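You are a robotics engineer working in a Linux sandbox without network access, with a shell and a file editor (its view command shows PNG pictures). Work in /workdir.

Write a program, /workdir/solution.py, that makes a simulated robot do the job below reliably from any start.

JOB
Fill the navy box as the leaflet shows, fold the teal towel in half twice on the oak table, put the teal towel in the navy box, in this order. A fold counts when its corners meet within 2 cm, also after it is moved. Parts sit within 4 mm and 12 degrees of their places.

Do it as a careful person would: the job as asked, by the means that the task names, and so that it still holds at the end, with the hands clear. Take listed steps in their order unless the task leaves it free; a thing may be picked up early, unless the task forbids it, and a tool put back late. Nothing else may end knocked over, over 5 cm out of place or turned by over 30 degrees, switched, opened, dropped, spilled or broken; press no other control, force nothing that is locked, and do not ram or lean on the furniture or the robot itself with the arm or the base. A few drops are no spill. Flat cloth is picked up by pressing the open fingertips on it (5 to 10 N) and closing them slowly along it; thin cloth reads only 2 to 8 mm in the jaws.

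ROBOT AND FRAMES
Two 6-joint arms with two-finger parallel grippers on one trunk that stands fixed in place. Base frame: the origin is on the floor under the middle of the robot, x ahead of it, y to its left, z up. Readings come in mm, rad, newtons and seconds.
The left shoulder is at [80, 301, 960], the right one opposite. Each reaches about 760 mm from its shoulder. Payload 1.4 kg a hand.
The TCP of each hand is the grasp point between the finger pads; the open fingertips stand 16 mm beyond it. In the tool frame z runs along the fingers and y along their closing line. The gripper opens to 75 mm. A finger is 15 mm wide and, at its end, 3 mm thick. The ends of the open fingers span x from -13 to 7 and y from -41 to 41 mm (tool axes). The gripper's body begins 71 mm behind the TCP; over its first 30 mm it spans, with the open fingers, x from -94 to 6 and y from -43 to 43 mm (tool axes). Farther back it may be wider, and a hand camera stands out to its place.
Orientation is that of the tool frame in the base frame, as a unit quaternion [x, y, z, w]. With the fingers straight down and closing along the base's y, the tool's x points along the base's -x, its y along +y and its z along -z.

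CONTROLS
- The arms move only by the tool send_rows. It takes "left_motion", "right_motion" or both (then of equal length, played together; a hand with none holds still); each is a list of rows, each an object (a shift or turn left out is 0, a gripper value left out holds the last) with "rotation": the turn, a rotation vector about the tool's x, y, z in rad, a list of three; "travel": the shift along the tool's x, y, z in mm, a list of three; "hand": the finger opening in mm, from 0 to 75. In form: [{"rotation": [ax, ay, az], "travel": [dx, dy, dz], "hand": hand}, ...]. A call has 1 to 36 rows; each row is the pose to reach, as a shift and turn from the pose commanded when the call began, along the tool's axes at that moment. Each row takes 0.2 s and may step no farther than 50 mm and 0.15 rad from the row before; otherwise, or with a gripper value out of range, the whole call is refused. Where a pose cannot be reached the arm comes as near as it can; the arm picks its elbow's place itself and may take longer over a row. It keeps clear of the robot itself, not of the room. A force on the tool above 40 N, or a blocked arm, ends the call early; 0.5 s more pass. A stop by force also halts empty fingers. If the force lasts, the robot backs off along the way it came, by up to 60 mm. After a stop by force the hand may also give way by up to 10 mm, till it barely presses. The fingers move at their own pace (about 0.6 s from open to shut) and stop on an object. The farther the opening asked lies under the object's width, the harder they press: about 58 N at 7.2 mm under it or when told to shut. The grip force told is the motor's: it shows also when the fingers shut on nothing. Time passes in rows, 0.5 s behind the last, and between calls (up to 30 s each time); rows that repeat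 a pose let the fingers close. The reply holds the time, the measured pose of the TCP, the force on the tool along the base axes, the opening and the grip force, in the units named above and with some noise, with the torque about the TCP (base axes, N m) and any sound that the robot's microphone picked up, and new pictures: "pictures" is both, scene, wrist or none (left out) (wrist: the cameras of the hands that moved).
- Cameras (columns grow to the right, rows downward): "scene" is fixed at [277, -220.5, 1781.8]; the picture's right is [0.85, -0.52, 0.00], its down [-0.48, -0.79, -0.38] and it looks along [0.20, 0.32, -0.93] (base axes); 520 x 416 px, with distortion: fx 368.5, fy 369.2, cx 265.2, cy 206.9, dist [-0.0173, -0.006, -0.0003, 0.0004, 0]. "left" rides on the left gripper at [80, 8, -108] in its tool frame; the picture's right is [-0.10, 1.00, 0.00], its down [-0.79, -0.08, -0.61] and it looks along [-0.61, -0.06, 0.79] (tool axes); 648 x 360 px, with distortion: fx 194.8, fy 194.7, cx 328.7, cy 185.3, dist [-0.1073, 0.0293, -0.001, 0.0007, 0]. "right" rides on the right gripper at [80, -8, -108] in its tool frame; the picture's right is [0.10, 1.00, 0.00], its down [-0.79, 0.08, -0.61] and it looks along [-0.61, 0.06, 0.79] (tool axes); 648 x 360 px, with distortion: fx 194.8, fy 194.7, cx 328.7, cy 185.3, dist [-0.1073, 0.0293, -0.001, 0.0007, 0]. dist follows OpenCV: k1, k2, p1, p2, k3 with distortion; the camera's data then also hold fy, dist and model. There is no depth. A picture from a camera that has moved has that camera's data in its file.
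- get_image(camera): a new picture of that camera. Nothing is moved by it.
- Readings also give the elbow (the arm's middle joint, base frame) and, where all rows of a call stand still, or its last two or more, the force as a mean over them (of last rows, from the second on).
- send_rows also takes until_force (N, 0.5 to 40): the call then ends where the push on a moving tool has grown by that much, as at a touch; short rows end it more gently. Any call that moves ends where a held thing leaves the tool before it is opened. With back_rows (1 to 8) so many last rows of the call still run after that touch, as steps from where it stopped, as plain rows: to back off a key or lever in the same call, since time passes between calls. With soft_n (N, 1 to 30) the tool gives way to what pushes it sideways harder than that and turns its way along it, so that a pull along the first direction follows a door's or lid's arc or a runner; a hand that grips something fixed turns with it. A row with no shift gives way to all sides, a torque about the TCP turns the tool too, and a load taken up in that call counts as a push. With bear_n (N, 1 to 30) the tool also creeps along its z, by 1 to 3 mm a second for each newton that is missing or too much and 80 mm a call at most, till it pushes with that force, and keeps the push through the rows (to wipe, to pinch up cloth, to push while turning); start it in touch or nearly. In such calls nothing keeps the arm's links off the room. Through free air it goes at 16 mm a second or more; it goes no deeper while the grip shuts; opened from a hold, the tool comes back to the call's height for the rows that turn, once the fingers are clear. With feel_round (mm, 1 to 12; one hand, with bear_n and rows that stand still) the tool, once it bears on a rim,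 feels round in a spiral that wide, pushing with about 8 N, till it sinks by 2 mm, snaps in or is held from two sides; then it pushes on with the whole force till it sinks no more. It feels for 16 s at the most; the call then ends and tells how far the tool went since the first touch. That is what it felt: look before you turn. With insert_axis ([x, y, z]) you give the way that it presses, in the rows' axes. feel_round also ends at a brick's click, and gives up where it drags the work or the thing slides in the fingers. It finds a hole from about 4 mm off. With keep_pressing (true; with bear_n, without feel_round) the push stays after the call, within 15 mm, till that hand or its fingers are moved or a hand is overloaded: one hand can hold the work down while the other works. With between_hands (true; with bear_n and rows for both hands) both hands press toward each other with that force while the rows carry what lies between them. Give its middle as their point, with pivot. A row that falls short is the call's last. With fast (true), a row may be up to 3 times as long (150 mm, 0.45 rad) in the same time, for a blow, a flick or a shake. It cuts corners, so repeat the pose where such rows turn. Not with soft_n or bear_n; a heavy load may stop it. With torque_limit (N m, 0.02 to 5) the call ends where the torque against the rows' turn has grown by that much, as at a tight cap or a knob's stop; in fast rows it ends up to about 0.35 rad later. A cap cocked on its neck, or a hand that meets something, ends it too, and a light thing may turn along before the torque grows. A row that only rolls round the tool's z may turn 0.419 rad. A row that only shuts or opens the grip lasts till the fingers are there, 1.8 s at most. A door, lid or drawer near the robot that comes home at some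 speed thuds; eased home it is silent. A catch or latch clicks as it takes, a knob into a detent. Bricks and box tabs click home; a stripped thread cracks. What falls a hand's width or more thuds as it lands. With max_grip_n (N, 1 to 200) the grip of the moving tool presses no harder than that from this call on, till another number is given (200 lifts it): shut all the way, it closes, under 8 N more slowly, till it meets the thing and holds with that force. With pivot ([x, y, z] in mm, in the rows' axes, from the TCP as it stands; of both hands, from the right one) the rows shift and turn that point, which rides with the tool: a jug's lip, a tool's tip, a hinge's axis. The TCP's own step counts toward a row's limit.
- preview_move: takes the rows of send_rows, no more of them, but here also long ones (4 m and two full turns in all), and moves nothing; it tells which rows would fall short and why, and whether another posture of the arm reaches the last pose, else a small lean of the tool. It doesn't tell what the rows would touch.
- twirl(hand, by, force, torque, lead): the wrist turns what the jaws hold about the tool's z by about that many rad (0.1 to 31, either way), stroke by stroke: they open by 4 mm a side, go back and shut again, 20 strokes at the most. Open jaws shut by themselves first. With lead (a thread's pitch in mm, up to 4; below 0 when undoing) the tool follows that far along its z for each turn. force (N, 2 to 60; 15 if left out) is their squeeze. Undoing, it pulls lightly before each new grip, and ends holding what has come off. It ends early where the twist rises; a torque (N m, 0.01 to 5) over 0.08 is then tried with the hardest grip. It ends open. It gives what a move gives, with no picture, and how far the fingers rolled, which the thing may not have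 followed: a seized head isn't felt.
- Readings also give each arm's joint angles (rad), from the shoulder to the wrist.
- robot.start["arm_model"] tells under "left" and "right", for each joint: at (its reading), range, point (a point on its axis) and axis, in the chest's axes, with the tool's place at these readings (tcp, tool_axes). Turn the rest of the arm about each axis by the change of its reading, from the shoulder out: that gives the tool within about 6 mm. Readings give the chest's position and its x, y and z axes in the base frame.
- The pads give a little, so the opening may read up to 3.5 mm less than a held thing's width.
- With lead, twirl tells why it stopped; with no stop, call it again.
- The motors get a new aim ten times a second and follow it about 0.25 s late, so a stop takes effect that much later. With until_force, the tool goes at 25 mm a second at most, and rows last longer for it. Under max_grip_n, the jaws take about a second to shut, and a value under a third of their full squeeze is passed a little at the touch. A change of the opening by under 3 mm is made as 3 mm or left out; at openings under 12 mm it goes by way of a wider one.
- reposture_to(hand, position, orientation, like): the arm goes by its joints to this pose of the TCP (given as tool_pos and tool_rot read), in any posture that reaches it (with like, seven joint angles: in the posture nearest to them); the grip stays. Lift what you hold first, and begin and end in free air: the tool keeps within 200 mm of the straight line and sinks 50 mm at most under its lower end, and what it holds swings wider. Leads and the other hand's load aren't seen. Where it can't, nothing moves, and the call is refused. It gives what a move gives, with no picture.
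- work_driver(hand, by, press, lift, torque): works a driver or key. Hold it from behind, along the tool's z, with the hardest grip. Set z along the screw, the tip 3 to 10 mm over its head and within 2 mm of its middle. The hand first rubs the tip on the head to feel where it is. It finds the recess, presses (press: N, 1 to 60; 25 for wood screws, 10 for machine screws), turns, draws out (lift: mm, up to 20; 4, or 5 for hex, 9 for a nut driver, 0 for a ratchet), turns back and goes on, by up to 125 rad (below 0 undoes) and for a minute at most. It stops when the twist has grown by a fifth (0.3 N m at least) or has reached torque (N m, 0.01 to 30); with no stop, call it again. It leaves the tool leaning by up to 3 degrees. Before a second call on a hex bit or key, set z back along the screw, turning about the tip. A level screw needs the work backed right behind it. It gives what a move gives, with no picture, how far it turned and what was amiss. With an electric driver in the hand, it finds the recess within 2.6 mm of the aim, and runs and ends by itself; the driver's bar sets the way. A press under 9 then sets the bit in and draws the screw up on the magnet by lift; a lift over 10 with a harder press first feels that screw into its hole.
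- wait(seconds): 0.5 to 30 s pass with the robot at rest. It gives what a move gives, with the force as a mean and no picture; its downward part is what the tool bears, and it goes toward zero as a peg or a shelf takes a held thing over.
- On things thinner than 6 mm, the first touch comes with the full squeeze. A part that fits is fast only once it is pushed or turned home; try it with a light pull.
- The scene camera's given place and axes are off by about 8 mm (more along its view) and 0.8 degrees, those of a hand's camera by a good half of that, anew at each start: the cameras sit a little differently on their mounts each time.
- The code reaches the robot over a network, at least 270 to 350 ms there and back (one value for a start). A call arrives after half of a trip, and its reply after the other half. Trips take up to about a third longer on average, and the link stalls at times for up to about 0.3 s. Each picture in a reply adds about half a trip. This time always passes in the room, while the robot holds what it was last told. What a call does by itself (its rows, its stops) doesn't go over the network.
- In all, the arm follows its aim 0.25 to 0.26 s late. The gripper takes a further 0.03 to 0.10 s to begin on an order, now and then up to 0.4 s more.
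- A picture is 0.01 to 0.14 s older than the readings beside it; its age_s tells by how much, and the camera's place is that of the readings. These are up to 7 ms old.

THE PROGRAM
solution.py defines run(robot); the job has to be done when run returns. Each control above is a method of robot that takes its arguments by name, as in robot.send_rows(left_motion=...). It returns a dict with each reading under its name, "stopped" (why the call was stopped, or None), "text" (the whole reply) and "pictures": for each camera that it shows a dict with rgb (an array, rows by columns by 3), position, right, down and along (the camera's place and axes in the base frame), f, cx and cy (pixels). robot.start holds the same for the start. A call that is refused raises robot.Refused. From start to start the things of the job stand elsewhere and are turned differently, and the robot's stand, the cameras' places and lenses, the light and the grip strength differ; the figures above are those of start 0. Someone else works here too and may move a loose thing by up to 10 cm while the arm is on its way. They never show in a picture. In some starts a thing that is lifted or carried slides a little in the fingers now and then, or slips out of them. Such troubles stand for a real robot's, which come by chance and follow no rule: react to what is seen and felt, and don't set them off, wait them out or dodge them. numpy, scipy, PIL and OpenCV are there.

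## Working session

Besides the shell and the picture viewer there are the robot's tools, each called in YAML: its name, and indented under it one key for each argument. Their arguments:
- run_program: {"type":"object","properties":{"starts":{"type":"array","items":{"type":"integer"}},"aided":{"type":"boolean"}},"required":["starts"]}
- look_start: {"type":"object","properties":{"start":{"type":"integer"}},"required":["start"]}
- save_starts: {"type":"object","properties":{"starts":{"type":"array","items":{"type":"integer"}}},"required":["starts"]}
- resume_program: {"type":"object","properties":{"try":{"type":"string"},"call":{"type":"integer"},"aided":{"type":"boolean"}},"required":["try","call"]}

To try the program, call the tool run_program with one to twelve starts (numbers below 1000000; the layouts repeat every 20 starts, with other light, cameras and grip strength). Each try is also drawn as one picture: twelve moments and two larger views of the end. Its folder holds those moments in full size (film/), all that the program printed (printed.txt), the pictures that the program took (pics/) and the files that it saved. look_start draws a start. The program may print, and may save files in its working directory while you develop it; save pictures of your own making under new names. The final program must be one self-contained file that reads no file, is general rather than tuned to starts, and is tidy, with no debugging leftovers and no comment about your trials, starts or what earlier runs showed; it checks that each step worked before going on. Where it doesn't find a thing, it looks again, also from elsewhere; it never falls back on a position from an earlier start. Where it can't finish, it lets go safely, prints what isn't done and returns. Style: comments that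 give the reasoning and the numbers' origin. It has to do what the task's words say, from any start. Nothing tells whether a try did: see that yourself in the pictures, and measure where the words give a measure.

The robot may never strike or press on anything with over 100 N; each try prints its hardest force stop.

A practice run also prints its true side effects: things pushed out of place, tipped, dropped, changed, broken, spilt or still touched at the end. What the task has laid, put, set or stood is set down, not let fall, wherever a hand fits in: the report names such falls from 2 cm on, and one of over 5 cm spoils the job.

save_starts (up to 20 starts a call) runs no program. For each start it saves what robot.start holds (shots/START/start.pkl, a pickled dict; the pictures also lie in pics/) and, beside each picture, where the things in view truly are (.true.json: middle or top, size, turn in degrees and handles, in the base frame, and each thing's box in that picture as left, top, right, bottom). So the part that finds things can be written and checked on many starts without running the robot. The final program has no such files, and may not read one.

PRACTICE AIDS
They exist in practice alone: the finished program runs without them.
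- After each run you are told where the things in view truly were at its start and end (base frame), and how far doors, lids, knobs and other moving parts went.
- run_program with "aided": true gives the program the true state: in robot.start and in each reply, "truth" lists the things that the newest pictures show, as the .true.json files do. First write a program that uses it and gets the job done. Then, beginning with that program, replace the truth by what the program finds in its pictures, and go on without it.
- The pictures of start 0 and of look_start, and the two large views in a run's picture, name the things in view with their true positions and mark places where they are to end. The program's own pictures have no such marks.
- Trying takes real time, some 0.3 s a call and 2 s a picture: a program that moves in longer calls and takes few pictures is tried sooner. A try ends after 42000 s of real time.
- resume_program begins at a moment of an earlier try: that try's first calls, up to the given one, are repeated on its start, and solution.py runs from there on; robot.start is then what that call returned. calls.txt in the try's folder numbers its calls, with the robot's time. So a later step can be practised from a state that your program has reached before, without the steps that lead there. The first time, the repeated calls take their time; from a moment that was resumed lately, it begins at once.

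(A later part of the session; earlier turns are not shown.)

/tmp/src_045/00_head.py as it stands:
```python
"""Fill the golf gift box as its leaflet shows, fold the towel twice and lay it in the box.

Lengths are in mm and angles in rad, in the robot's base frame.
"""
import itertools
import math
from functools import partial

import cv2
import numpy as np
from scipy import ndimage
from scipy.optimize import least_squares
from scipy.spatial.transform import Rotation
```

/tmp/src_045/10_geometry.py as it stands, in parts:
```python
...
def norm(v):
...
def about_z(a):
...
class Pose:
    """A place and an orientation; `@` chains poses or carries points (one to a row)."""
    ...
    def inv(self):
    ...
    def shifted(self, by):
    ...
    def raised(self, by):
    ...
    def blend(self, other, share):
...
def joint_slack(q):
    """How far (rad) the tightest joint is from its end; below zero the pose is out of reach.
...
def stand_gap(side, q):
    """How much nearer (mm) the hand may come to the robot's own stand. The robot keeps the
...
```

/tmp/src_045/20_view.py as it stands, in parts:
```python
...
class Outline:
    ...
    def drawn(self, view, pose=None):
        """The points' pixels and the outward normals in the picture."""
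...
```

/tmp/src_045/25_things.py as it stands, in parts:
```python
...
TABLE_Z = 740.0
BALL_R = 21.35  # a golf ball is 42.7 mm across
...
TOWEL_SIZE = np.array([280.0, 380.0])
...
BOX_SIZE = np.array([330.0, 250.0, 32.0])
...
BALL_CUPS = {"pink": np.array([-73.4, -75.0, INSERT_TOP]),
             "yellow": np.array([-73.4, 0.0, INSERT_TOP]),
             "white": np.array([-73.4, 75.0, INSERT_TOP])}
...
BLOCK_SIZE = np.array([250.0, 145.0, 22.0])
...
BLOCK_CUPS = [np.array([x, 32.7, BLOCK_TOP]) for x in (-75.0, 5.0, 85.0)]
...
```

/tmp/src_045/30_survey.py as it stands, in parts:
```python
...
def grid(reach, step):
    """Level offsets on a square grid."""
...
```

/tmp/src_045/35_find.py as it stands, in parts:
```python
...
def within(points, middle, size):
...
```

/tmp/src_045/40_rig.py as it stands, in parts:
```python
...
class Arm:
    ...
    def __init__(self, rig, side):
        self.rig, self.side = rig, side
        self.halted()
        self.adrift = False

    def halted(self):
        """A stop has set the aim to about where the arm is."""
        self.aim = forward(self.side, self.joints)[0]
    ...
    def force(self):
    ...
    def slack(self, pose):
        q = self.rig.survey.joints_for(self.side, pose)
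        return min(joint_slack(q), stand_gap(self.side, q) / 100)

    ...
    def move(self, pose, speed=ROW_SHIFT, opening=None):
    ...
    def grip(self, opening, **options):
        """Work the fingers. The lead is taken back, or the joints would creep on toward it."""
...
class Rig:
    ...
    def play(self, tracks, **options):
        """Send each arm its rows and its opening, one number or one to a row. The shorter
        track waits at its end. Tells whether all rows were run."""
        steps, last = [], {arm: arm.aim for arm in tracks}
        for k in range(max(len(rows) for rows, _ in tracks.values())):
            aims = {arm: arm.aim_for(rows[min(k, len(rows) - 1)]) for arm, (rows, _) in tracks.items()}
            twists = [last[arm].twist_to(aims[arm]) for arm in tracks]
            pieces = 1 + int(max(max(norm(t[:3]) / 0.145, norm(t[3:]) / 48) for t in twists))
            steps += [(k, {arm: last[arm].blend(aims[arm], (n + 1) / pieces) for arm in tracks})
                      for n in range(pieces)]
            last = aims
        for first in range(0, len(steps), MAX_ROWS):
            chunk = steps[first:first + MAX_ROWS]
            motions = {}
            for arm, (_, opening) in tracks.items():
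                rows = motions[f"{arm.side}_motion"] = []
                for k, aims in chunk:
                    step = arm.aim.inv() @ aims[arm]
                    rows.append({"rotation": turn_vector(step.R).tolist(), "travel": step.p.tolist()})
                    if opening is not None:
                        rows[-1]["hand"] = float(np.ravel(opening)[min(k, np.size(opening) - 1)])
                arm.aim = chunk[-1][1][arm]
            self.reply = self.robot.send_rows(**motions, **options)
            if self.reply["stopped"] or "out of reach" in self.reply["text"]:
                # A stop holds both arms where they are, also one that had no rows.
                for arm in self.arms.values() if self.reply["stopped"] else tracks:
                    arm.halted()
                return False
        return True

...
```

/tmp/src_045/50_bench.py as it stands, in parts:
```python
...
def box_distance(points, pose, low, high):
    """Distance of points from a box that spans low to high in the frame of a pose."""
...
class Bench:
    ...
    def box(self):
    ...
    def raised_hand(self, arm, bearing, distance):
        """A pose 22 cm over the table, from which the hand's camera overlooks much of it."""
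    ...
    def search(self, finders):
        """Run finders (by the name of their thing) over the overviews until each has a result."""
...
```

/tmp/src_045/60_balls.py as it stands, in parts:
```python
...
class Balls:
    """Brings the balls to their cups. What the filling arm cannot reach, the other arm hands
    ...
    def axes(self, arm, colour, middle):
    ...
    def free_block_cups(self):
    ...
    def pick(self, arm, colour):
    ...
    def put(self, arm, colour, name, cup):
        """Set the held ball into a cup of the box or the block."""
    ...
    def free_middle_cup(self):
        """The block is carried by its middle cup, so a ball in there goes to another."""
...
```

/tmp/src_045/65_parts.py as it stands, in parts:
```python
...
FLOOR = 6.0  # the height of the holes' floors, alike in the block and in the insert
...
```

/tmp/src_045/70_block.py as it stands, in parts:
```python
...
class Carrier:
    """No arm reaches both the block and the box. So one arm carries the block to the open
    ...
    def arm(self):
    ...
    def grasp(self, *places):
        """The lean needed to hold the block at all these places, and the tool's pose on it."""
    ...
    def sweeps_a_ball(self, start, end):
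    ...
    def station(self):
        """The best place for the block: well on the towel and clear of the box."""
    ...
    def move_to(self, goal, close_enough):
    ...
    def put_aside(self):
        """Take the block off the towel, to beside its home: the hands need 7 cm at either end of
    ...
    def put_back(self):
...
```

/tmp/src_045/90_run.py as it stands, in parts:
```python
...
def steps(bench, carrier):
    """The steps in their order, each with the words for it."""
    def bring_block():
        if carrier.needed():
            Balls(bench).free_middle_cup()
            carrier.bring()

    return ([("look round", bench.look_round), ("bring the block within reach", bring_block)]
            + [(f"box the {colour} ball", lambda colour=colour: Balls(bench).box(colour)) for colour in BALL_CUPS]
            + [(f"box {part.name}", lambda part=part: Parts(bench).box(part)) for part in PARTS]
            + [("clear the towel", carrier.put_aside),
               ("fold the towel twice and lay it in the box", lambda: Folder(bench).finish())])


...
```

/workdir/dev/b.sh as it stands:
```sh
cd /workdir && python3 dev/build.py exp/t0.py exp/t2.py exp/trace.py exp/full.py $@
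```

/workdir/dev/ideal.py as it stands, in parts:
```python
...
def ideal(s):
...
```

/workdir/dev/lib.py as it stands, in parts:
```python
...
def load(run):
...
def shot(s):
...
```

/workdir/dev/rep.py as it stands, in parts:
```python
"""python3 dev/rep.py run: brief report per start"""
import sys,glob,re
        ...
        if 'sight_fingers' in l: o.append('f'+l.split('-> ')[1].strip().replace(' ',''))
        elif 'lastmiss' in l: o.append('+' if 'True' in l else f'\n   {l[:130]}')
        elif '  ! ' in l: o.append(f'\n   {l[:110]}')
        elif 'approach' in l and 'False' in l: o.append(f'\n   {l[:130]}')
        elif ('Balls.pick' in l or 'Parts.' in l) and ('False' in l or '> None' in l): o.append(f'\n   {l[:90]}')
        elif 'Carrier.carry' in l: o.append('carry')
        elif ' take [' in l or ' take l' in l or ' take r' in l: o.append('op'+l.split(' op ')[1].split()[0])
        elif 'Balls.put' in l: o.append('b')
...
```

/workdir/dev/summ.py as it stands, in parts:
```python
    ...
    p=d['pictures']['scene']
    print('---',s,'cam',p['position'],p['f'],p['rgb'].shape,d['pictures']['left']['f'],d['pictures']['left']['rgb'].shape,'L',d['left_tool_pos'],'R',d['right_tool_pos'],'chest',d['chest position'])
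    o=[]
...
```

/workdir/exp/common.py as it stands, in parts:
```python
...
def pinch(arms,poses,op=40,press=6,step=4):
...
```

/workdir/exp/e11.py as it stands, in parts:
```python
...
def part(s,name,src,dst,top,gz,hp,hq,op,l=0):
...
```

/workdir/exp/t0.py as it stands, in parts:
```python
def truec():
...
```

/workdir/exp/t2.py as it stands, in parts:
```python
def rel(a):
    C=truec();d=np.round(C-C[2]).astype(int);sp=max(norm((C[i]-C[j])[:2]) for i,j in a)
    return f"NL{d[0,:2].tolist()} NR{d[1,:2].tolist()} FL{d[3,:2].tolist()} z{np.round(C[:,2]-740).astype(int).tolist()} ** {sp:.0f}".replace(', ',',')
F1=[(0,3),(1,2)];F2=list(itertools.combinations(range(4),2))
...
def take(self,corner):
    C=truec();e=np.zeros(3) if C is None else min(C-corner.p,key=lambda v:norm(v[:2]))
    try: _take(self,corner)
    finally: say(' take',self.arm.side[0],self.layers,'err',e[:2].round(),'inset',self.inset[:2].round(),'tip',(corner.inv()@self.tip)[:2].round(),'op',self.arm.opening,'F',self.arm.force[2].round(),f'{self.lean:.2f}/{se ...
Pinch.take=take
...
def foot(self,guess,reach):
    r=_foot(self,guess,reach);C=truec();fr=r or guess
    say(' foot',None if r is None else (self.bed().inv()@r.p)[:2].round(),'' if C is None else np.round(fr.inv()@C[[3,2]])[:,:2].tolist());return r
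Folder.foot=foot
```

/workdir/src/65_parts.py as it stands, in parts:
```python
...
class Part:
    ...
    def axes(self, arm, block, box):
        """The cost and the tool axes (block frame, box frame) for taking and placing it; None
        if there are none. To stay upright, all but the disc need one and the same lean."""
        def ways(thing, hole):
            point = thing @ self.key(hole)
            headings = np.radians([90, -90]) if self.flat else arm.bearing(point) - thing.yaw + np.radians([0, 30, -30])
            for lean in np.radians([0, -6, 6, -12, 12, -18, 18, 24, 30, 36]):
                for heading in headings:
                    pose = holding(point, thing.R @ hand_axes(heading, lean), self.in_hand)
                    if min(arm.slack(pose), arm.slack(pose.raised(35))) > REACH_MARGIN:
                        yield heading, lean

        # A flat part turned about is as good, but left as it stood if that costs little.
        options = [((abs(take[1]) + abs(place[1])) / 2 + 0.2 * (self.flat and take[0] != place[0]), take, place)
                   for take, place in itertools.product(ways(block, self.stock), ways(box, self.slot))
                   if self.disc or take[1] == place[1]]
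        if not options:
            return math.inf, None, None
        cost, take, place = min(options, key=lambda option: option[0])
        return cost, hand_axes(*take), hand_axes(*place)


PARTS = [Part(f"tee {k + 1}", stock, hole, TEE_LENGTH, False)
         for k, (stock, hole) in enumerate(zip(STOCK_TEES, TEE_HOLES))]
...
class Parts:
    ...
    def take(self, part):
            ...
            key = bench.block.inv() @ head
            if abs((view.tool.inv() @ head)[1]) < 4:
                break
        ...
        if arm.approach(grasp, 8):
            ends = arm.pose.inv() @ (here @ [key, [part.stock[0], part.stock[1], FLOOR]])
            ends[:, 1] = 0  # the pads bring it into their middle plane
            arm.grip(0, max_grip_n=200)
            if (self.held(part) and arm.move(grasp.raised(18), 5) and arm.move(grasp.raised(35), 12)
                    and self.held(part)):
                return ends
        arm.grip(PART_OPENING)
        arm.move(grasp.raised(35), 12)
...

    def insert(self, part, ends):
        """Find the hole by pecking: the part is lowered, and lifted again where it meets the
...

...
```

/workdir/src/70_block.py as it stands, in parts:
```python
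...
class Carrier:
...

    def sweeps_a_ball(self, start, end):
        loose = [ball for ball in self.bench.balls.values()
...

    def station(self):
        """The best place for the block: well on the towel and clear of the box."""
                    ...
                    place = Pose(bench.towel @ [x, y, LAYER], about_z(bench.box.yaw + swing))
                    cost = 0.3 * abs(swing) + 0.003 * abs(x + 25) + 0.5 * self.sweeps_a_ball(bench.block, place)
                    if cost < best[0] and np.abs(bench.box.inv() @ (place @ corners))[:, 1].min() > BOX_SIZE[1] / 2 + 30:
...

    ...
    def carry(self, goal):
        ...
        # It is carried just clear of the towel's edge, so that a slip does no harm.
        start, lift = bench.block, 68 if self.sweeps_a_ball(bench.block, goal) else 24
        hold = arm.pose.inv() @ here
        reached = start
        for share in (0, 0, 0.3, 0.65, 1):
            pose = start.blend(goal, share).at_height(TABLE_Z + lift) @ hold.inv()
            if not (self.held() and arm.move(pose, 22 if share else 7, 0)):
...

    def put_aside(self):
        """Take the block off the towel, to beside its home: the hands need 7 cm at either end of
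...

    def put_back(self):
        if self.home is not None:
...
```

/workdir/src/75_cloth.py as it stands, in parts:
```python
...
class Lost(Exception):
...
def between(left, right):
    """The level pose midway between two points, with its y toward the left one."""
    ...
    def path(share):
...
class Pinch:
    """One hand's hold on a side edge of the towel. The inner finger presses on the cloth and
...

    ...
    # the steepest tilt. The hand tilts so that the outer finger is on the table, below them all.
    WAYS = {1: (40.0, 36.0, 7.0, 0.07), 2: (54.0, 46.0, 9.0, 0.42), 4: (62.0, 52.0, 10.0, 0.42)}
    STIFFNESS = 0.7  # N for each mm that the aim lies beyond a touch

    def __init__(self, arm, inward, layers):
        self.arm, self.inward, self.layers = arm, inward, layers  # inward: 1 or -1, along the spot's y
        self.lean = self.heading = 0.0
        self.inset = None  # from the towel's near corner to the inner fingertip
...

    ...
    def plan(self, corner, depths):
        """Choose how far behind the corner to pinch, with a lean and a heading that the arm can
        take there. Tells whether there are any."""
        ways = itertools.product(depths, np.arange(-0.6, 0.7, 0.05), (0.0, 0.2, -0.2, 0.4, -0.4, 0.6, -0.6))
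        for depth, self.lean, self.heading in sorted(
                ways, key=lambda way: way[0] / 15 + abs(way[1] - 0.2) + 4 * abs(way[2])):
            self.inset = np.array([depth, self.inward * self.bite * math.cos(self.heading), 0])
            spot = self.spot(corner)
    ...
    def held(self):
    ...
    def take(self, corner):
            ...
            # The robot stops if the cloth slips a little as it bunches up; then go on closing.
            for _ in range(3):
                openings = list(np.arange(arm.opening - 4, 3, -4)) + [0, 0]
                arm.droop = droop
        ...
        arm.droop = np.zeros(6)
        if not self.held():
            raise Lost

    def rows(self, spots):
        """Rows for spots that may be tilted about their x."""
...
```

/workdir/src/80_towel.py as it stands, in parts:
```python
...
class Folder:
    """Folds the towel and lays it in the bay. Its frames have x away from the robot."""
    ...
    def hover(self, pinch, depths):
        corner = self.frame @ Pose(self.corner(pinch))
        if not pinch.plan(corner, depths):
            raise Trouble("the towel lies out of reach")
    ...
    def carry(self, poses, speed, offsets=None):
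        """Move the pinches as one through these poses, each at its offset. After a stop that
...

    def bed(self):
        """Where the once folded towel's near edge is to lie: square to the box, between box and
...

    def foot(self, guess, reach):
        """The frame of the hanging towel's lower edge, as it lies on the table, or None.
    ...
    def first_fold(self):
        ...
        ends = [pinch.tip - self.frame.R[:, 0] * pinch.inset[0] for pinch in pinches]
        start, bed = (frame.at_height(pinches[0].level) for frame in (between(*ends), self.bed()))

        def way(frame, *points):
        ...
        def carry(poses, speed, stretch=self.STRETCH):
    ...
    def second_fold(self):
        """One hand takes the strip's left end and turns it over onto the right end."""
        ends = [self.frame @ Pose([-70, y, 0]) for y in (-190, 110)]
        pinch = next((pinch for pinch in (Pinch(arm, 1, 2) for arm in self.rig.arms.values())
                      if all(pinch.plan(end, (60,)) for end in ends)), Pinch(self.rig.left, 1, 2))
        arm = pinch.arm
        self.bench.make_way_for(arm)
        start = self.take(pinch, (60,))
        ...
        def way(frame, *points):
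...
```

```bash
cd /workdir
cat dev/ideal.py dev/t_plan.py; sed -n '/^def joint_slack/,/^def hand_axes/p' src/10_geometry.py; sed -n '/^def hand_axes/,$p' src/10_geometry.py
```

```text
from lib import *
import types
def ideal(s):
    st,T=shot(s);T.update({k:v for k,v in shot(s+20)[1].items() if k not in T})
    B=Bench(types.SimpleNamespace(start=st));P=lambda t:Pose([*t['centre'][:2],740],about_z(math.radians(t['yaw']+90)))
    C=np.array(T['teal towel']['own_corners']);m=C.mean(0);d=sum((c-m)*np.sign((c-m)[1]) for c in C)
    B.towel=Pose([*m[:2],740],about_z(math.atan2(-d[0],d[1])));B.marks={'box':Landmark(box_edges,P(T['navy box'])),'block':Landmark(block_edges,P(T['wooden stock block']))}
    B.balls={c:B.box@BALL_CUPS[c]+UP*BALL_SEATED for c in BALL_CUPS};B.filler,B.fetcher=B.rig.right,B.rig.left
    return B,C
from lib import *
import time,types
for s in [int(a) for a in sys.argv[1:]] or range(20):
    st,T=shot(s);T.update({k:v for k,v in shot(s+20)[1].items() if k not in T})
    B=Bench(types.SimpleNamespace(start=st));P=lambda t:Pose([*t['centre'][:2],740],about_z(math.radians(t['yaw']+90)))
    C=np.array(T['teal towel']['own_corners']);m=C.mean(0);d=sum((c-m)*np.sign((c-m)[1]) for c in C)
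    B.towel=Pose([*m[:2],740],about_z(math.atan2(-d[0],d[1])));B.marks={'box':Landmark(box_edges,P(T['navy box'])),'block':Landmark(block_edges,P(T['wooden stock block']))}
    B.balls={c:np.array(T[c+' gift ball']['centre']) for c in BALL_CUPS};B.filler,B.fetcher=B.rig.right,B.rig.left
    c=Carrier(B);t0=time.time();need=c.needed();S=B.block
    if need:
        try: S=c.station()
        except Trouble as e: print(s,e);continue
    t=time.time()-t0;sw=c.sweeps_a_ball(B.block,S);g=c.grasp(B.block,S)[0];B.marks['block']=Landmark(block_edges,S)
    print(s,need,(B.towel.inv()@S.p)[:2].round(),round(math.degrees(S.yaw)),'sweep',sw,'g',round(g,1),[round(float(p.axes(B.filler,S,B.box)[0]),1) for p in PARTS],[round(float(Balls(B).axes(B.fetcher,k,B.balls[k])[0]),1) for k in BALL_CUPS],[round(float(Balls(B).axes(B.filler,k,B.box@BALL_CUPS[k]+UP*11.5)[0]),1) for k in BALL_CUPS],f'{t:.1f}s')
def joint_slack(q):
    """How far (rad) the tightest joint is from its end; below zero the pose is out of reach.
    The elbow is to stay 5 mm short of full stretch, and there 200 mm count as a radian."""
    bend = q[2] - FOREARM_BEND
    stretch = (UPPER_ARM + FOREARM) * bend * abs(bend) / 8
    return float(min((q - JOINT_LOW).min(), (JOINT_HIGH - q).min(), (stretch - 5) / 200))


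def stand_gap(side, q):
    """How much nearer (mm) the hand may come to the robot's own stand. The robot keeps the
    camera's bracket 25 cm and the fingers 20 cm ahead of its middle, less above the stand's top."""
    x, y, z = (forward(side, q)[0] @ [[25, 0, -118], [25, -45 if side == "left" else 45, -118], [0, 0, 0]]).T
    return float(np.maximum(x - [251, 251, 200] + 0.36 * np.maximum(z - 860, 0), np.abs(y) - 480).min())
def hand_axes(heading, lean=0.0):
    """Tool axes with the camera looking along `heading` and the fingers leaning that way.

    The closing line stays level, so both fingertips are equally high."""
    return about_z(heading) @ about_y(-lean) @ FINGERS_DOWN


# ---------------------------------------------------------------- kinematics

# Link lengths and joint ranges are those of robot.start["arm_model"], with the joints
# counted as yaw, shoulder, elbow, wrist pitch, wrist yaw and roll.
SHOULDER = {"left": np.array([60.0, 300.0, 960.0]), "right": np.array([60.0, -300.0, 960.0])}
UPPER_ARM = 264.0
FOREARM = math.hypot(245.0, 60.0)
FOREARM_BEND = math.atan2(60.0, 245.0)
WRIST = 74.0
WRIST_TO_TCP = np.array([44.0, 0.0, 166.3])
JOINT_LOW = np.array([-2.55, -1.53, 0.0, -1.53, -1.53, -2.05])
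JOINT_HIGH = np.array([2.55, 2.05, 3.05, 1.53, 1.53, 2.05])


def forward(side, q):
    """Tool pose at these joint angles, with a point on each joint's axis and the axis."""
    R0 = about_z(q[0])
    R1 = R0 @ about_y(q[1])
    R2 = R1 @ about_y(q[2] - math.pi / 2)
    R3 = R2 @ about_y(q[3] - math.pi / 2)
    R4 = R3 @ about_x(q[4])
    R = R4 @ about_z(q[5]) @ FINGERS_DOWN
    shoulder = SHOULDER[side] + R0[:, 0] * 20
    elbow = shoulder + R1[:, 2] * UPPER_ARM
    pitch = elbow + R2 @ [245.0, 0.0, 60.0]
    wrist = pitch - R3[:, 2] * WRIST
    points = np.array([SHOULDER[side], shoulder, elbow, pitch, wrist, wrist])
    axes = np.array([UP, R0[:, 1], R0[:, 1], R0[:, 1], R3[:, 0], R4[:, 2]])
    return Pose(wrist + R @ WRIST_TO_TCP, R), points, axes


def inverse(side, pose):
    """Joint angles for a tool pose. Out of reach, the elbow comes out bent the wrong way."""
    wrist = pose.p - pose.R @ WRIST_TO_TCP - SHOULDER[side]
    yaw = math.atan2(wrist[1], wrist[0])
    M = about_z(-yaw) @ pose.R @ FINGERS_DOWN
    pitch = math.atan2(M[0, 2], M[2, 2])
    out = math.hypot(wrist[0], wrist[1]) + WRIST * math.sin(pitch) - 20
    up = wrist[2] + WRIST * math.cos(pitch)
    cosine = (out ** 2 + up ** 2 - UPPER_ARM ** 2 - FOREARM ** 2) / (2 * UPPER_ARM * FOREARM)
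    bend = math.acos(max(cosine, -1.0)) if cosine <= 1 else -math.sqrt(2 * (cosine - 1))
    shoulder = math.atan2(out, up) - math.atan2(FOREARM * math.sin(bend),
                                                UPPER_ARM + FOREARM * math.cos(bend))
    elbow = bend + FOREARM_BEND
    return np.array([yaw, shoulder, elbow, pitch + math.pi - shoulder - elbow,
                     math.asin(np.clip(-M[1, 2], -1, 1)), math.atan2(M[1, 0], M[1, 1])])


def joints_of(side, readings):
    """The robot's seven joint readings (mirrored on the left, the third unused) as used here."""
    yaw, shoulder, _, elbow, pitch, wrist, roll = readings
    mirror = -1 if side == "left" else 1
    return np.array([mirror * yaw, shoulder, elbow, pitch, mirror * (math.pi / 2 - wrist), -mirror * roll])


def joint_slack(q):
    """How far (rad) the tightest joint is from its end; below zero the pose is out of reach.
    The elbow is to stay 5 mm short of full stretch, and there 200 mm count as a radian."""
    bend = q[2] - FOREARM_BEND
    stretch = (UPPER_ARM + FOREARM) * bend * abs(bend) / 8
    return float(min((q - JOINT_LOW).min(), (JOINT_HIGH - q).min(), (stretch - 5) / 200))


def stand_gap(side, q):
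    """How much nearer (mm) the hand may come to the robot's own stand. The robot keeps the
    camera's bracket 25 cm and the fingers 20 cm ahead of its middle, less above the stand's top."""
    x, y, z = (forward(side, q)[0] @ [[25, 0, -118], [25, -45 if side == "left" else 45, -118], [0, 0, 0]]).T
    return float(np.maximum(x - [251, 251, 200] + 0.36 * np.maximum(z - 860, 0), np.abs(y) - 480).min())
```

```bash
cd /workdir && cat > dev/x.py <<'E'
from ideal import *
Pinch.WAYS[2]=(68.,58.,7.,.42)
B,C=ideal(0)
print(sorted({tuple(ideal(s)[0].box.p[:2].round().astype(int).tolist()) for s in range(20)}))
def tab(arm,inw,n,d,ys):
    print(arm.side,n,'y',ys)
    for x in(313,363,413):
        o=[]
        for y in ys:
            p=Pinch(arm,inw,n);ok=p.plan(Pose([x,y,746]),(d,));o.append(f'{p.lean:.2f}/{p.heading:+.1f}' if ok else '   --    ')
        print(x,*o)
tab(B.rig.left,1,2,60,[-150,-100,-50,0,50])
tab(B.rig.right,1,4,70,[-50,0,50,100,150,200])
tab(B.rig.left,1,4,70,[-100,-50,0,50,100])
tab(B.rig.right,1,1,12,[-150,-100,-50,0,50])
E
python3 dev/x.py
```

```text
[(400, -285), (400, -235), (450, -685), (450, -285), (450, -235), (500, -335), (500, -285), (500, -235), (550, -285)]
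left 2 y [-150, -100, -50, 0, 50]
313 0.55/-0.2 0.45/+0.0 0.20/+0.0 0.20/+0.0 0.20/+0.0
363 0.65/-0.2 0.60/+0.0 0.35/+0.0 0.20/+0.0 0.20/+0.0
413 0.65/-0.4 0.55/-0.2 0.50/+0.0 0.35/+0.0 0.20/+0.0
right 4 y [-50, 0, 50, 100, 150, 200]
313 0.20/+0.0 0.20/+0.0 0.20/+0.0 0.20/+0.0 0.20/+0.0 0.40/+0.0
363 0.20/+0.0 0.20/+0.0 0.20/+0.0 0.20/+0.0 0.35/+0.0 0.65/+0.0
413 0.20/+0.0 0.20/+0.0 0.20/+0.0 0.35/+0.0 0.55/+0.0    --    
left 4 y [-100, -50, 0, 50, 100]
313 0.50/+0.0 0.25/+0.0 0.20/+0.0 0.20/+0.0 0.20/+0.0
363 0.65/+0.0 0.40/+0.0 0.20/+0.0 0.20/+0.0 0.20/+0.0
413 0.65/-0.2 0.60/+0.0 0.40/+0.0 0.25/+0.0 0.20/+0.0
right 1 y [-150, -100, -50, 0, 50]
313 0.20/+0.0 0.20/+0.0 0.20/+0.0 0.20/+0.0 0.20/+0.0
363 0.20/+0.0 0.20/+0.0 0.20/+0.0 0.20/+0.0 0.20/+0.0
413 0.20/+0.0 0.20/+0.0 0.20/+0.0 0.20/+0.0 0.20/+0.0
```

```bash
cd /workdir && cat > dev/x.py <<'E'
from lib import *
for run,a,b in(('044_start3',35,98),('043_start2',35,44)):
  for n,name,kw,r in load(run):
    if a<=n<=b and name=='get_image':
        T={}
        for t in r['truth']:
            if 'centre' in t: T.setdefault(t['name'],[]).append(t)
        bl=T.get('wooden stock block',[None])[0]
        print(n,r['left_gripper_width'],bl and (bl['centre'],bl['tilt']),[t['centre'][2] for t in T.get('orange golf tee',[])])
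    elif a<=n<=b and r['stopped']: print(n,r['left_tool_pos'],r['left_gripper_width'],r['left_finger_force'],[l for l in r['text'].split('\n') if 'ound' in l or 'thud' in l])
print([t for t in json.load(open('shots/0/pics/000_scene.true.json'))['things'] if 'table' in t['name']])
E
python3 dev/x.py; cat src/60_balls.py
```

```text
37 [458.9, 427.6, 847.0] 0.0 41.5 ['heard: thud']
38 0.0 ([456.0, 383.0, 751.0], 0) [749.0, 750.0, 749.0, 766.0]
41 44.5 ([456.0, 383.0, 751.0], 0) [749.0, 750.0, 749.0, 766.0]
44 44.5 ([456.0, 383.0, 751.0], 0) [749.0, 750.0, 749.0, 766.0]
51 25.0 ([459.0, 382.0, 818.0], 1) [749.0, 748.0, 748.0, 744.0]
54 25.0 ([458.0, 385.0, 818.0], 1) [749.0, 748.0, 748.0, 744.0]
56 25.0 ([457.0, 397.0, 817.0], 1) [749.0, 748.0, 748.0, 744.0]
58 25.0 ([458.0, 413.0, 816.0], 1) [749.0, 748.0, 748.0, 744.0]
60 25.0 ([459.0, 429.0, 816.0], 1) [749.0, 748.0, 748.0, 744.0]
66 44.5 ([490.0, 402.0, 771.0], 17) [749.0, 748.0, 748.0, 744.0]
68 44.5 ([490.0, 402.0, 771.0], 17) [749.0, 748.0, 748.0, 744.0]
70 44.5 ([491.0, 396.0, 771.0], 16) [749.0, 748.0, 748.0, 744.0]
72 44.5 ([491.0, 396.0, 771.0], 16) [749.0, 748.0, 748.0, 744.0]
74 44.5 ([494.0, 397.0, 753.0], 1) [749.0, 748.0, 748.0, 744.0]
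76 44.5 ([494.0, 397.0, 753.0], 1) [749.0, 748.0, 748.0, 744.0]
82 25.0 ([495.0, 397.0, 820.0], 0) [749.0, 748.0, 748.0, 744.0]
84 25.0 ([493.0, 399.0, 818.0], 0) [749.0, 748.0, 748.0, 744.0]
86 25.0 ([482.0, 409.0, 818.0], 0) [749.0, 748.0, 748.0, 744.0]
88 25.0 ([468.0, 420.0, 819.0], 0) [749.0, 748.0, 748.0, 744.0]
90 25.0 ([456.0, 433.0, 819.0], 0) [749.0, 748.0, 748.0, 744.0]
96 43.7 ([455.0, 432.0, 751.0], 0) [749.0, 748.0, 748.0, 744.0]
98 43.7 ([455.0, 432.0, 751.0], 0) [749.0, 748.0, 748.0, 744.0]
38 [463.8, 417.8, 800.7] 0.0 42.8 []
39 0.0 ([460.0, 360.0, 751.0], 0) [781.0, 781.0, 781.0, 781.0]
42 43.8 ([460.0, 360.0, 751.0], 0) [781.0, 781.0, 781.0, 781.0]
[{'name': 'oak table', 'top': [690.0, 50.0, 740.0], 'size': [1280.0, 680.0], 'yaw': -90.0}]


# ---------------------------------------------------------------- the balls

# A ball is held near the fingertips, which then stay 3 mm over the rim of a cup.
BALL_IN_HAND = np.array([-1.0, 0.0, 8.5])
BALL_OPENING = 64.0
BALL_GRIP = 40.0  # N


def ball_axes(arm, middle, room=lambda pose: 20.0):
    """The tool axes that take a ball most nearly from above and with most room, and their
    cost; None if it is out of reach."""
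    best = (math.inf, None)
    for lean in np.radians(np.arange(0, 58, 4)):
        for heading in np.radians([0, 15, -15, 30, -30, 50, -50, 70, -70, 90, -90]):
            cost = lean + 0.1 * abs(heading)
            R = hand_axes(arm.bearing(middle) + heading, lean)
            pose = holding(middle, R, BALL_IN_HAND)
            if cost < best[0] and min(arm.slack(pose), arm.slack(pose.raised(45))) > REACH_MARGIN:
                cost += max(0, 8 - room(pose)) * 0.08
                if cost < best[0]:
                    best = (cost, R)
    return best


class Balls:
    """Brings the balls to their cups. What the filling arm cannot reach, the other arm hands
    over by way of a cup of the block."""

    def __init__(self, bench):
        self.bench = bench

    def axes(self, arm, colour, middle):
        return ball_axes(arm, middle, partial(self.bench.room, opening=BALL_OPENING, but=colour))

    def lies_in(self, colour, cup):
        return norm((self.bench.balls[colour] - cup)[:2]) < 16

    def free_block_cups(self):
        return [cup for cup in BLOCK_CUPS
                if not any(self.lies_in(colour, self.bench.block @ cup) for colour in self.bench.balls)]

    def look_again(self, arm, colour):
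        """Update a ball's place: from the hand if it is still about, else from the overviews.
        Gives the place as this arm's readings need it, if the hand saw it."""
        bench, ball = self.bench, self.bench.balls[colour]
        in_block = any(self.lies_in(colour, bench.block @ cup) for cup in BLOCK_CUPS)
        view, block = bench.watch(arm, "block") if in_block else (arm.look(), None)
        found = find_ball(view, colour, ball, 45)
        if found is None:
            found = find_ball(view, colour, np.r_[ball[:2], TABLE_Z + BALL_R], 150)
        if found is None:
            bench.balls.update(bench.search({colour: partial(find_ball, colour=colour)}))
            return None
        bench.balls[colour] = bench.resting(found, view.pose.p)
        # Without a landmark, the arm's own height is less sure than the ball's distance.
        return arm.needs(view, found if block is None else bench.balls[colour])

    def held(self, arm):
        return 36 < arm.opening < 47

    def pick(self, arm, colour):
        bench = self.bench
        bench.make_way_for(arm)
        middle = bench.balls[colour]
        R = self.axes(arm, colour, middle)[1]
        if R is None:
            raise Trouble(f"the {colour} ball lies out of reach")
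        arm.travel(holding(middle, R, BALL_IN_HAND).raised(48), BALL_OPENING)
        found = self.look_again(arm, colour)
        if found is None or norm(found - middle) > 18:
            return False
        grasp = holding(found, R, BALL_IN_HAND)
        arm.move(grasp.raised(32), 12)
        found = self.look_again(arm, colour)
        if found is None or norm(found - middle) > 22:
            return False
        # A leaning finger reaches lower with its front corner, so it stays that much higher.
        grasp = holding(found, R, BALL_IN_HAND).raised(5 * norm(R[:2, 2]))
        if arm.approach(arm.eased(grasp, BALL_IN_HAND, 0.0), 8, 3.0):
            arm.grip(0, max_grip_n=BALL_GRIP)
            if self.held(arm) and arm.move(grasp.raised(30), 12) and self.held(arm):
                return True
        arm.move(grasp.raised(45), 15, BALL_OPENING)
        return False

    def put(self, arm, colour, name, cup):
        """Set the held ball into a cup of the box or the block."""
        bench = self.bench
        seat = cup + UP * BALL_SEATED

        def pose_for(thing):
            R = self.axes(arm, colour, thing @ seat)[1]
            if R is None:
                raise Trouble(f"the {name} stands out of reach")
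            return holding(thing @ seat, R, BALL_IN_HAND)

        view, here = bench.visit(arm, name, lambda thing: pose_for(thing).raised(55), 0, SAFE_Z + 10)
        if here is not None and self.held(arm):
            # The ball may have slid in the fingers; the picture tells where it is now.
            seen = find_ball(view, colour, view.tool @ BALL_IN_HAND, 12)
            slid = np.zeros(3) if seen is None else seen - view.tool @ BALL_IN_HAND
            rest = holding(here @ seat - slid, arm.pose.R, BALL_IN_HAND)
            rest = arm.eased(rest, BALL_IN_HAND)
            arm.play(arm.line(arm.wanted, arm.row(rest.raised(10)), 14)
                     + arm.line(arm.row(rest.raised(10)), arm.row(rest.raised(1)), 4))
            arm.grip(58)
            arm.move(rest.raised(55), 18, 58)
        elif self.held(arm):
            return self.put(arm, colour, name, cup)
        else:
            arm.grip(BALL_OPENING)
        bench.balls[colour] = bench.marks[name].pose @ seat
        self.look_again(arm, colour)

    def free_middle_cup(self):
        """The block is carried by its middle cup, so a ball in there goes to another."""
        bench = self.bench
        for _ in range(4):
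            in_way = [colour for colour in bench.balls if self.lies_in(colour, bench.block @ BLOCK_CUPS[1])]
            if not in_way:
                return
            if not self.free_block_cups():
                break
            cup = self.free_block_cups()[0]
            if self.pick(bench.fetcher, in_way[0]):
                self.put(bench.fetcher, in_way[0], "block", cup)
        raise Trouble("cannot free the block's middle cup")

    def box(self, colour):
        bench, cup = self.bench, BALL_CUPS[colour]
        for _ in range(9):
            if self.lies_in(colour, bench.box @ cup):
                return
            own, other = (self.axes(arm, colour, bench.balls[colour])[0] for arm in (bench.filler, bench.fetcher))
            relayed = any(self.lies_in(colour, bench.block @ seat) for seat in BLOCK_CUPS)
            if own < math.inf and (relayed or own < max(other, 0.7)):
                if self.pick(bench.filler, colour):
                    self.put(bench.filler, colour, "box", cup)
            else:
                relay = min(self.free_block_cups(), key=lambda seat: sum(
                    ball_axes(arm, bench.block @ seat)[0] for arm in (bench.filler, bench.fetcher)))
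                if self.pick(bench.fetcher, colour):
                    self.put(bench.fetcher, colour, "block", relay)
        raise Trouble(f"the {colour} ball is not in its cup")
```

```bash
cd /workdir
python3 dev/t_plan.py | cut -c1-60; cat > dev/x.py <<'E'
from lib import *
for run in('043_start1','043_start2','043_start9'):
  L=load(run);o=[]
  for i,(n,name,kw,r) in enumerate(L[:-3]):
    m=kw.get('right_motion')
    if m and len(m)==1 and m[0].get('hand')==0 and kw.get('max_grip_n')==200:
        z=r['right_tool_pos'][2];o.append([(round(L[i+k][3]['right_tool_pos'][2]-z),L[i+k][3]['right_ft_force'][2]) for k in(1,2)])
  print(str(o).replace(' ',''))
for s in range(20):
    T=shot(s)[1];T.update({k:v for k,v in shot(s+20)[1].items() if k not in T});b=np.array(T['wooden stock block']['centre'])
    print(s,[(np.array(T[c+' gift ball']['centre'])-b)[:2].astype(int).tolist() for c in BALL_CUPS],end=';')
E
python3 dev/x.py
```

```text
0 True [ -75. -100.] 0 sweep False g 0.0 [0.0, 0.0, 0.0, 0.0
1 True [ -95. -100.] 0 sweep False g 0.0 [0.0, 0.0, 0.0, 0.1
2 True [ -25. -100.] 20 sweep False g 0.0 [0.1, 0.0, 0.0, 0.
3 True [ -50. -100.] 0 sweep False g 0.0 [0.0, 0.0, 0.0, 0.0
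4 True [-25. -75.] 20 sweep False g 0.0 [0.2, 0.0, 0.0, 0.0,
5 True [-95. -50.] 0 sweep False g 0.0 [0.0, 0.0, 0.0, 0.0, 
6 True [-75. -50.] 0 sweep False g 0.0 [0.0, 0.0, 0.0, 0.0, 
7 False [-63. 302.] 2 sweep False g 0.0 [0.0, 0.0, 0.0, 0.0,
8 True [ -75. -100.] 0 sweep False g 0.0 [0.0, 0.0, 0.0, 0.0
9 True [ -25. -100.] 0 sweep False g 0.0 [0.0, 0.0, 0.0, 0.0
10 True [-95. -75.] 0 sweep False g 0.1 [0.0, 0.0, 0.0, 0.0,
11 True [ -25. -100.] 0 sweep False g 0.0 [0.0, 0.0, 0.0, 0.
12 True [ -50. -100.] 0 sweep False g 0.0 [0.0, 0.0, 0.0, 0.
13 True [-95. -75.] -20 sweep False g 0.2 [0.0, 0.0, 0.0, 0.
14 True [ -75. -100.] 0 sweep False g 0.0 [0.0, 0.0, 0.0, 0.
15 True [ -75. -100.] 20 sweep False g 0.0 [0.1, 0.0, 0.0, 0
16 True [ -50. -100.] 0 sweep False g 0.0 [0.0, 0.0, 0.0, 0.
17 True [-95. -75.] -20 sweep False g 0.2 [0.0, 0.0, 0.0, 0.
18 True [-50. -50.] 0 sweep False g 0.0 [0.0, 0.0, 0.0, 0.0,
19 True [ -25. -100.] 20 sweep False g 0.0 [0.0, 0.0, 0.0, 0
[[(17,0.5),(35,-1.8)],[(19,-0.4),(36,-1.2)],[(8,-4.8),(20,-5.6)]]
[[(19,-0.4),(37,-1.0)],[(18,-0.4),(35,-0.8)],[(20,-1.0),(36,0.1)],[(20,0.3),(36,-1.2)],[(19,-0.6),(34,0.2)],[(16,-1.0),(33,-0.1)]]
[[(17,-1.8),(34,-1.2)],[(17,0.4),(34,-0.6)],[(18,0.1),(35,-1.3)],[(16,-0.6),(32,-0.7)],[(16,-0.3),(34,-0.7)],[(17,-2.6),(33,0.4)]]
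0 [[-2, 150], [-97, 115], [244, 13]];1 [[5, 33], [154, 47], [-170, 0]];2 [[-119, 192], [133, 151], [-191, 78]];3 [[81, 116], [178, 63], [177, -29]];4 [[58, 134], [-175, -17], [-44, 144]];5 [[-70, 128], [203, 80], [162, -43]];6 [[-61, 121], [13, 191], [257, 51]];7 [[55, 114], [272, -2], [295, 104]];8 [[-6, 211], [191, -13], [228, 124]];9 [[200, 167], [291, 16], [-158, 44]];10 [[170, -66], [253, 16], [62, 126]];11 [[-85, 143], [180, -67], [253, 62]];12 [[179, 167], [247, -45], [-37, 169]];13 [[-73, 36], [-111, 120], [178, 59]];14 [[174, -51], [-1, 167], [247, -4]];15 [[-59, 143], [184, 21], [162, -85]];16 [[-53, 128], [191, 109], [268, -32]];17 [[-89, 168], [43, 127], [-180, -68]];18 [[-115, 122], [188, 14], [18, 133]];19 [[204, -62], [86, 148], [302, 65]];
```

```bash
cd /workdir && python3 - <<'E'
import sys;sys.path.insert(0,'dev');from ed import *
# --- stand
sub('src/10_geometry.py',"np.abs(y) - 480","np.abs(y) - 560")
sub('src/40_rig.py',"""        self.adrift = False

    def halted""","""        self.adrift = False
        self.barred = []  # joint angles that the robot would not go to, for its own body

    def halted""",
"""        return min(joint_slack(q), stand_gap(self.side, q) / 100)""",
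"""        return min(joint_slack(q), stand_gap(self.side, q) / 100, *(norm(q - bar) - 0.15 for bar in self.barred))""",
"""            if self.reply["stopped"] or "out of reach" in self.reply["text"]:
""","""            for arm in tracks:
                if re.search(f"{arm.side} hand out of reach.*robot's body", self.reply["text"]):
                    arm.barred.append(arm.joints)
            if self.reply["stopped"] or "out of reach" in self.reply["text"]:
""")
sub('src/00_head.py',"import math\n","import math\nimport re\n")
sub('src/60_balls.py',"np.radians(np.arange(0, 58, 4))","np.radians(sorted(range(-32, 58, 4), key=abs))","cost = lean + 0.1","cost = abs(lean) + 0.1")
between('src/60_balls.py',"    def free_middle_cup(self):","    def box(self",'''    def stow(self, colour):
        """One go at setting a ball in an outer cup of the block, where it is out of the way."""
        cups = [cup for cup in self.free_block_cups() if norm(cup - BLOCK_CUPS[1]) > 1]
        if cups and self.pick(self.bench.fetcher, colour):
            self.put(self.bench.fetcher, colour, "block", cups[0])

''')
p='src/70_block.py'
between(p,"    def sweeps_a_ball(","    def station(",'''    def balls_in_way(self, goal):
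        """The balls that the block would strike on its way, and one that fills its middle cup."""
        block = self.bench.block

        def in_way(ball):
            if within(block.inv() @ ball, 0, BLOCK_SIZE[:2]):
                return norm((ball - block @ BLOCK_CUPS[1])[:2]) < 16
            return any(box_distance(ball, block.blend(goal, share), -BLOCK_SIZE / 2, BLOCK_SIZE * [0.5, 0.5, 3])
                       < BALL_R + 6 for share in np.linspace(0.1, 1, 10))

        return [colour for colour, ball in self.bench.balls.items() if in_way(ball)]

''')
sub(p,"0.5 * self.sweeps_a_ball(bench.block, place)","0.5 * len(self.balls_in_way(place))",
"start, lift = bench.block, 68 if self.sweeps_a_ball(bench.block, goal) else 24\n        hold = arm.pose.inv() @ here","start, hold = bench.block, arm.pose.inv() @ here",
"TABLE_Z + lift) @ hold","TABLE_Z + 19) @ hold",
"""        for _ in range(4):
            self.carry(goal)
""","""        for _ in range(7):
            in_way = self.balls_in_way(goal)
            if in_way:
                Balls(self.bench).stow(in_way[0])
                continue
            self.carry(goal)
""")
between(p,"    def put_aside(","    def put_back(",'''    def put_aside(self, bed):
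        """Take the block off the towel, to its home or beyond: the hands need 5 cm between it
        and the towel's end, where that is to be folded."""
        bench = self.bench
        home = self.home or bench.block
        lack = TOWEL_SIZE[1] / 2 + 50 - (bed.inv() @ home @ (BLOCK_SIZE * grid(1, 1) / 2))[:, 1].min()
        places = [home.shifted(bed.R @ [x, share * max(lack, 0), 0]) for share in (1, 0.6, 0) for x in (0, -25, -50)]
        place = next((place for place in places if self.grasp(bench.block, place)[1]), home)
        if norm(place.p - bench.block.p) > 15:
            self.move_to(place, 15)

''')
sub('src/90_run.py',"            Balls(bench).free_middle_cup()\n","",'carrier.put_aside),','lambda: carrier.put_aside(Folder(bench).bed())),')
# --- jam
p='src/65_parts.py'
sub(p,"""            ends = arm.pose.inv() @ (here @ [key, [part.stock[0], part.stock[1], FLOOR]])
            ends[:, 1] = 0  # the pads bring it into their middle plane
            arm.grip(0, max_grip_n=200)
            if (self.held(part) and arm.move(grasp.raised(18), 5) and arm.move(grasp.raised(35), 12)
                    and self.held(part)):
                return ends
""","""            # A leaning tee jams if it is pushed farther over, so it is righted as it is drawn.
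            righting = here.R @ (part.key(part.stock) - key) * 0.7
            ends = arm.pose.inv() @ np.array([here @ key, here @ [*part.stock[:2], FLOOR] - righting])
            ends[:, 1] = 0  # the pads bring it into their middle plane
            arm.grip(0, max_grip_n=200)
            if self.held(part) and self.draw_out(grasp.shifted(righting)) and self.held(part):
                return ends
            if self.held(part):
                arm.move(grasp, 3)
""","""    def insert(self, part, ends):""","""    def draw_out(self, grasp):
        \"\"\"Tells whether the part came free. If it jams, the arm sags under the block's 5 N.\"\"\"
        arm = self.arm
        for height, speed in ((2, 4), (18, 5), (35, 10)):
            pose = grasp.raised(height)
            if not arm.move(pose, speed) or arm.force[2] < -2.2 and arm.pose.p[2] < pose.p[2] - 6:
                return False
        return True

    def insert(self, part, ends):""","for _ in range(3):\n            ends = self.take","for _ in range(5):\n            ends = self.take")
# --- towel
p='src/75_cloth.py'
sub(p,"2: (54.0, 46.0, 9.0, 0.42)","2: (68.0, 58.0, 8.0, 0.42)",
"""        if not self.held():
            raise Lost

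    def rows""","""        # Each thickness reads 3 mm. With too few, the lower layer would be left behind.
        if not self.held() or self.layers > 1 and arm.opening < 6.8:
            raise Lost

    def rows""",
"""        for depth, self.lean, self.heading in sorted(
                ways, key=lambda way: way[0] / 15 + abs(way[1] - 0.2) + 4 * abs(way[2])):
""","""        for self.cost, depth, self.lean, self.heading in sorted(
                (way[0] / 15 + abs(way[1] - 0.2) + 4 * abs(way[2]), *way) for way in ways):
""","self.lean = self.heading = 0.0","self.lean = self.heading = self.cost = 0.0")
p='src/80_towel.py'
between(p,"    def bed(self):","    def foot(",'''    def turner(self, bed):
        """The pinch of an arm that can turn the once folded towel's right end over, or None."""
        ends = [bed @ Pose([0, y, 0]) for y in (90, -TOWEL_SIZE[1] / 2)]
        pinches = [Pinch(arm, 1, 2) for arm in self.rig.arms.values()]
        return min((pinch for pinch in pinches if all(pinch.plan(end, (60,)) for end in ends)),
                   key=lambda pinch: pinch.cost, default=None)

    def bed(self):
        """Where the middle of the once folded towel's near edge is to lie: square to the box,
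        7 cm or more beside it as suits the arms' reach, and no nearer than the box's wall, which
        is sure to be on the table."""
        box = self.bench.box
        x, y, _ = box @ [28 - BOX_SIZE[0] / 2, BOX_SIZE[1] / 2 + 70 + TOWEL_SIZE[1] / 2, 0]

        def cost(bed):
            turner, drawer = self.turner(bed), Pinch(self.bench.filler, 1, 4)
            return turner.cost + drawer.cost / 2 if turner and drawer.plan(bed, (70,)) else math.inf

        return min((Pose([max(x, 313), y + more, TABLE_Z], about_z(box.yaw)) for more in range(0, 101, 25)), key=cost)

''')
sub(p,"for frame in (between(*ends), self.bed()))","for frame in (between(*ends), self.bed() @ Pose([-28, 15, 0])))")
between(p,"        ends = [self.frame @ Pose([-70, y, 0])","        arm = pinch.arm\n        self.bench.make","        pinch = self.turner(self.frame @ Pose([-70, 0, 0])) or Pinch(self.rig.left, 1, 2)\n")
sub('exp/t2.py',"None if r is None else (self.bed().inv()@r.p)[:2].round()","None if r is None else (r.p-guess.p)[:2].round()",
"C=truec();d=np.round(C-C[2]).astype(int)","C=truec();d=np.round(C-C[3]).astype(int)",
'f"NL{d[0,:2].tolist()} NR{d[1,:2].tolist()} FL{d[3,:2].tolist()} z{np.round(C[:,2]-740).astype(int).tolist()} ** {sp:.0f}"','f"2nd{d[0,:2].tolist()} 3rd{d[1,:2].tolist()} top{d[2,:2].tolist()} z{np.round(C[:3,2]-C[3,2]).astype(int).tolist()} ** {sp:.0f}"',
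"'err',e[:2].round(),","")
sub('dev/rep.py',"o.append('op'+l.split(' op ')[1].split()[0])","o.append(re.sub(r'[ .]+(?=[] -])','',l.split(' take ')[1]) if ' 1 inset' not in l else 'op'+l.split(' op ')[1].split()[0])",
"f'\\n   {l[:130]}')\n        elif '  ! '","'-')\n        elif '  ! '")
E
cat > dev/x.py <<'E'
from ideal import *
import time
seen=set()
for s in range(20):
    B,C=ideal(s);k=tuple(B.box.p[:2].round());f=Folder(B);t=time.time();bed=f.bed();t=time.time()-t;p=f.turner(bed);d=Pinch(B.filler,1,4);d.plan(bed,(70,))
    c=Carrier(B);got=[];c.move_to=lambda pl,e:got.append((pl.p-B.block.p)[:2].round());c.put_aside(bed)
    if k not in seen: print(s,B.box.p[:2],bed.p[:2],p.arm.side,round(p.lean,2),p.heading,round(d.lean,2),got,round(t,1))
    seen.add(k)
    T=shot(s)[1];T.update({k:v for k,v in shot(s+20)[1].items() if k not in T});B.balls={c:np.array(T[c+' gift ball']['centre']) for c in BALL_CUPS}
    w=max(min(Balls(B).axes(a,k,B.balls[k])[0] for a in B.rig.arms.values()) for k in BALL_CUPS)
    if w>.8 or s==4: print('  ball',s,round(w,2))
print([round(a.slack(B.raised_hand(a,b*(1 if a.side=='left' else -1),270)),2) for a in B.rig.arms.values() for b in(1,0)])
E
python3 dev/x.py; sh dev/b.sh
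```

```text
0 [ 550. -285.] [413. 125.] left 0.55 0.0 0.45 [array([ 0., 68.])] 0.3
  ball 0 2.59
1 [ 500. -235.] [363. 175.] left 0.2 0.0 0.5 [array([ 0., 56.])] 0.2
2 [ 400. -285.] [313. 100.] right 0.2 0.0 0.2 [array([ 0., 61.])] 0.1
3 [ 500. -285.] [363. 100.] right 0.2 0.0 0.2 [array([ 0., 47.])] 0.2
4 [ 400. -235.] [313. 150.] left 0.2 0.0 0.2 [array([ 0., 65.])] 0.2
  ball 4 0.23
5 [ 500. -335.] [363.  50.] right 0.2 0.0 0.2 [array([ 0., 30.])] 0.1
  ball 6 2.56
7 [ 450. -685.] [ 313. -300.] right 0.2 0.0 0.2 [array([ 0., 47.])] 0.2
  ball 7 0.86
8 [ 450. -285.] [313. 100.] right 0.2 0.0 0.2 [array([ 0., 34.])] 0.1
9 [ 450. -235.] [313. 150.] left 0.2 0.0 0.2 [array([ 0., 56.])] 0.2
  ball 9 1.3
[0.06, 0.53, 0.06, 0.53]
2430 lines
```

```bash
cd /workdir && python3 - <<'E'
import sys;sys.path.insert(0,'dev');from ed import *
p='src/80_towel.py'
between(p,"    def turner(self, bed):","    def bed(self):",'''    def turner(self, bed):
        """The cost of turning the once folded towel's right end over, and the pinch for it."""
        ends = [bed @ Pose([0, y, 0]) for y in (90, -TOWEL_SIZE[1] / 2)]
        pinches = [Pinch(arm, 1, 2) for arm in self.rig.arms.values()]
        return min(((sum(pinch.plan(end, (60,)) for end in ends), pinch) for pinch in pinches), key=lambda way: way[0])

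''')
between(p,"\n        def cost(bed):","    def foot(",'''        return min((Pose([max(x, 313), y + more, TABLE_Z], about_z(box.yaw)) for more in range(0, 101, 25)),
                   key=lambda bed: self.turner(bed)[0] + Pinch(self.bench.filler, 1, 4).plan(bed, (70,)) / 2)

''')
s=open(p).read().replace("if not pinch.plan(corner, depths):","if pinch.plan(corner, depths) == math.inf:").replace("self.turner(self.frame @ Pose([-70, 0, 0])) or Pinch(self.rig.left, 1, 2)","self.turner(self.frame @ Pose([-70, 0, 0]))[1]");open(p,'w').write(s)
sub('src/75_cloth.py',"for self.cost, depth","for cost, depth","self.lean = self.heading = self.cost = 0.0","self.lean = self.heading = 0.0",
"                return True\n        return False\n\n    def held","                return cost\n        return math.inf\n\n    def held","Tells whether there are any.","Gives their cost.")
E
python3 dev/x.py | grep -v ball; sed -i 's/p=f.turner(bed);/p=f.turner(bed)[1];/' dev/x.py; python3 dev/x.py | grep -v ball; sh dev/b.sh
```

```text
0 [ 550. -285.] [413. 125.] left 0.55 0.0 0.45 [array([ 0., 68.])] 0.3
1 [ 500. -235.] [363. 175.] left 0.2 0.0 0.5 [array([ 0., 56.])] 0.2
2 [ 400. -285.] [313. 150.] left 0.2 0.0 0.2 [array([  0., 111.])] 0.1
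3 [ 500. -285.] [363. 175.] left 0.2 0.0 0.5 [array([  0., 122.])] 0.2
4 [ 400. -235.] [313. 150.] left 0.2 0.0 0.2 [array([ 0., 65.])] 0.2
5 [ 500. -335.] [363. 150.] left 0.3 0.0 0.35 [array([  0., 130.])] 0.1
7 [ 450. -685.] [ 313. -300.] right 0.2 0.0 0.2 [array([ 0., 47.])] 0.3
8 [ 450. -285.] [313. 150.] left 0.2 0.0 0.2 [array([ 0., 84.])] 0.1
9 [ 450. -235.] [313. 150.] left 0.2 0.0 0.2 [array([ 0., 56.])] 0.2
[0.06, 0.53, 0.06, 0.53]
2425 linesTraceback (most recent call last):
  File "/workdir/dev/x.py", line 7, in <module>
    if k not in seen: print(s,B.box.p[:2],bed.p[:2],p.arm.side,round(p.lean,2),p.heading,round(d.lean,2),got,round(t,1))
                                                    ^^^^^
AttributeError: 'tuple' object has no attribute 'arm'
```

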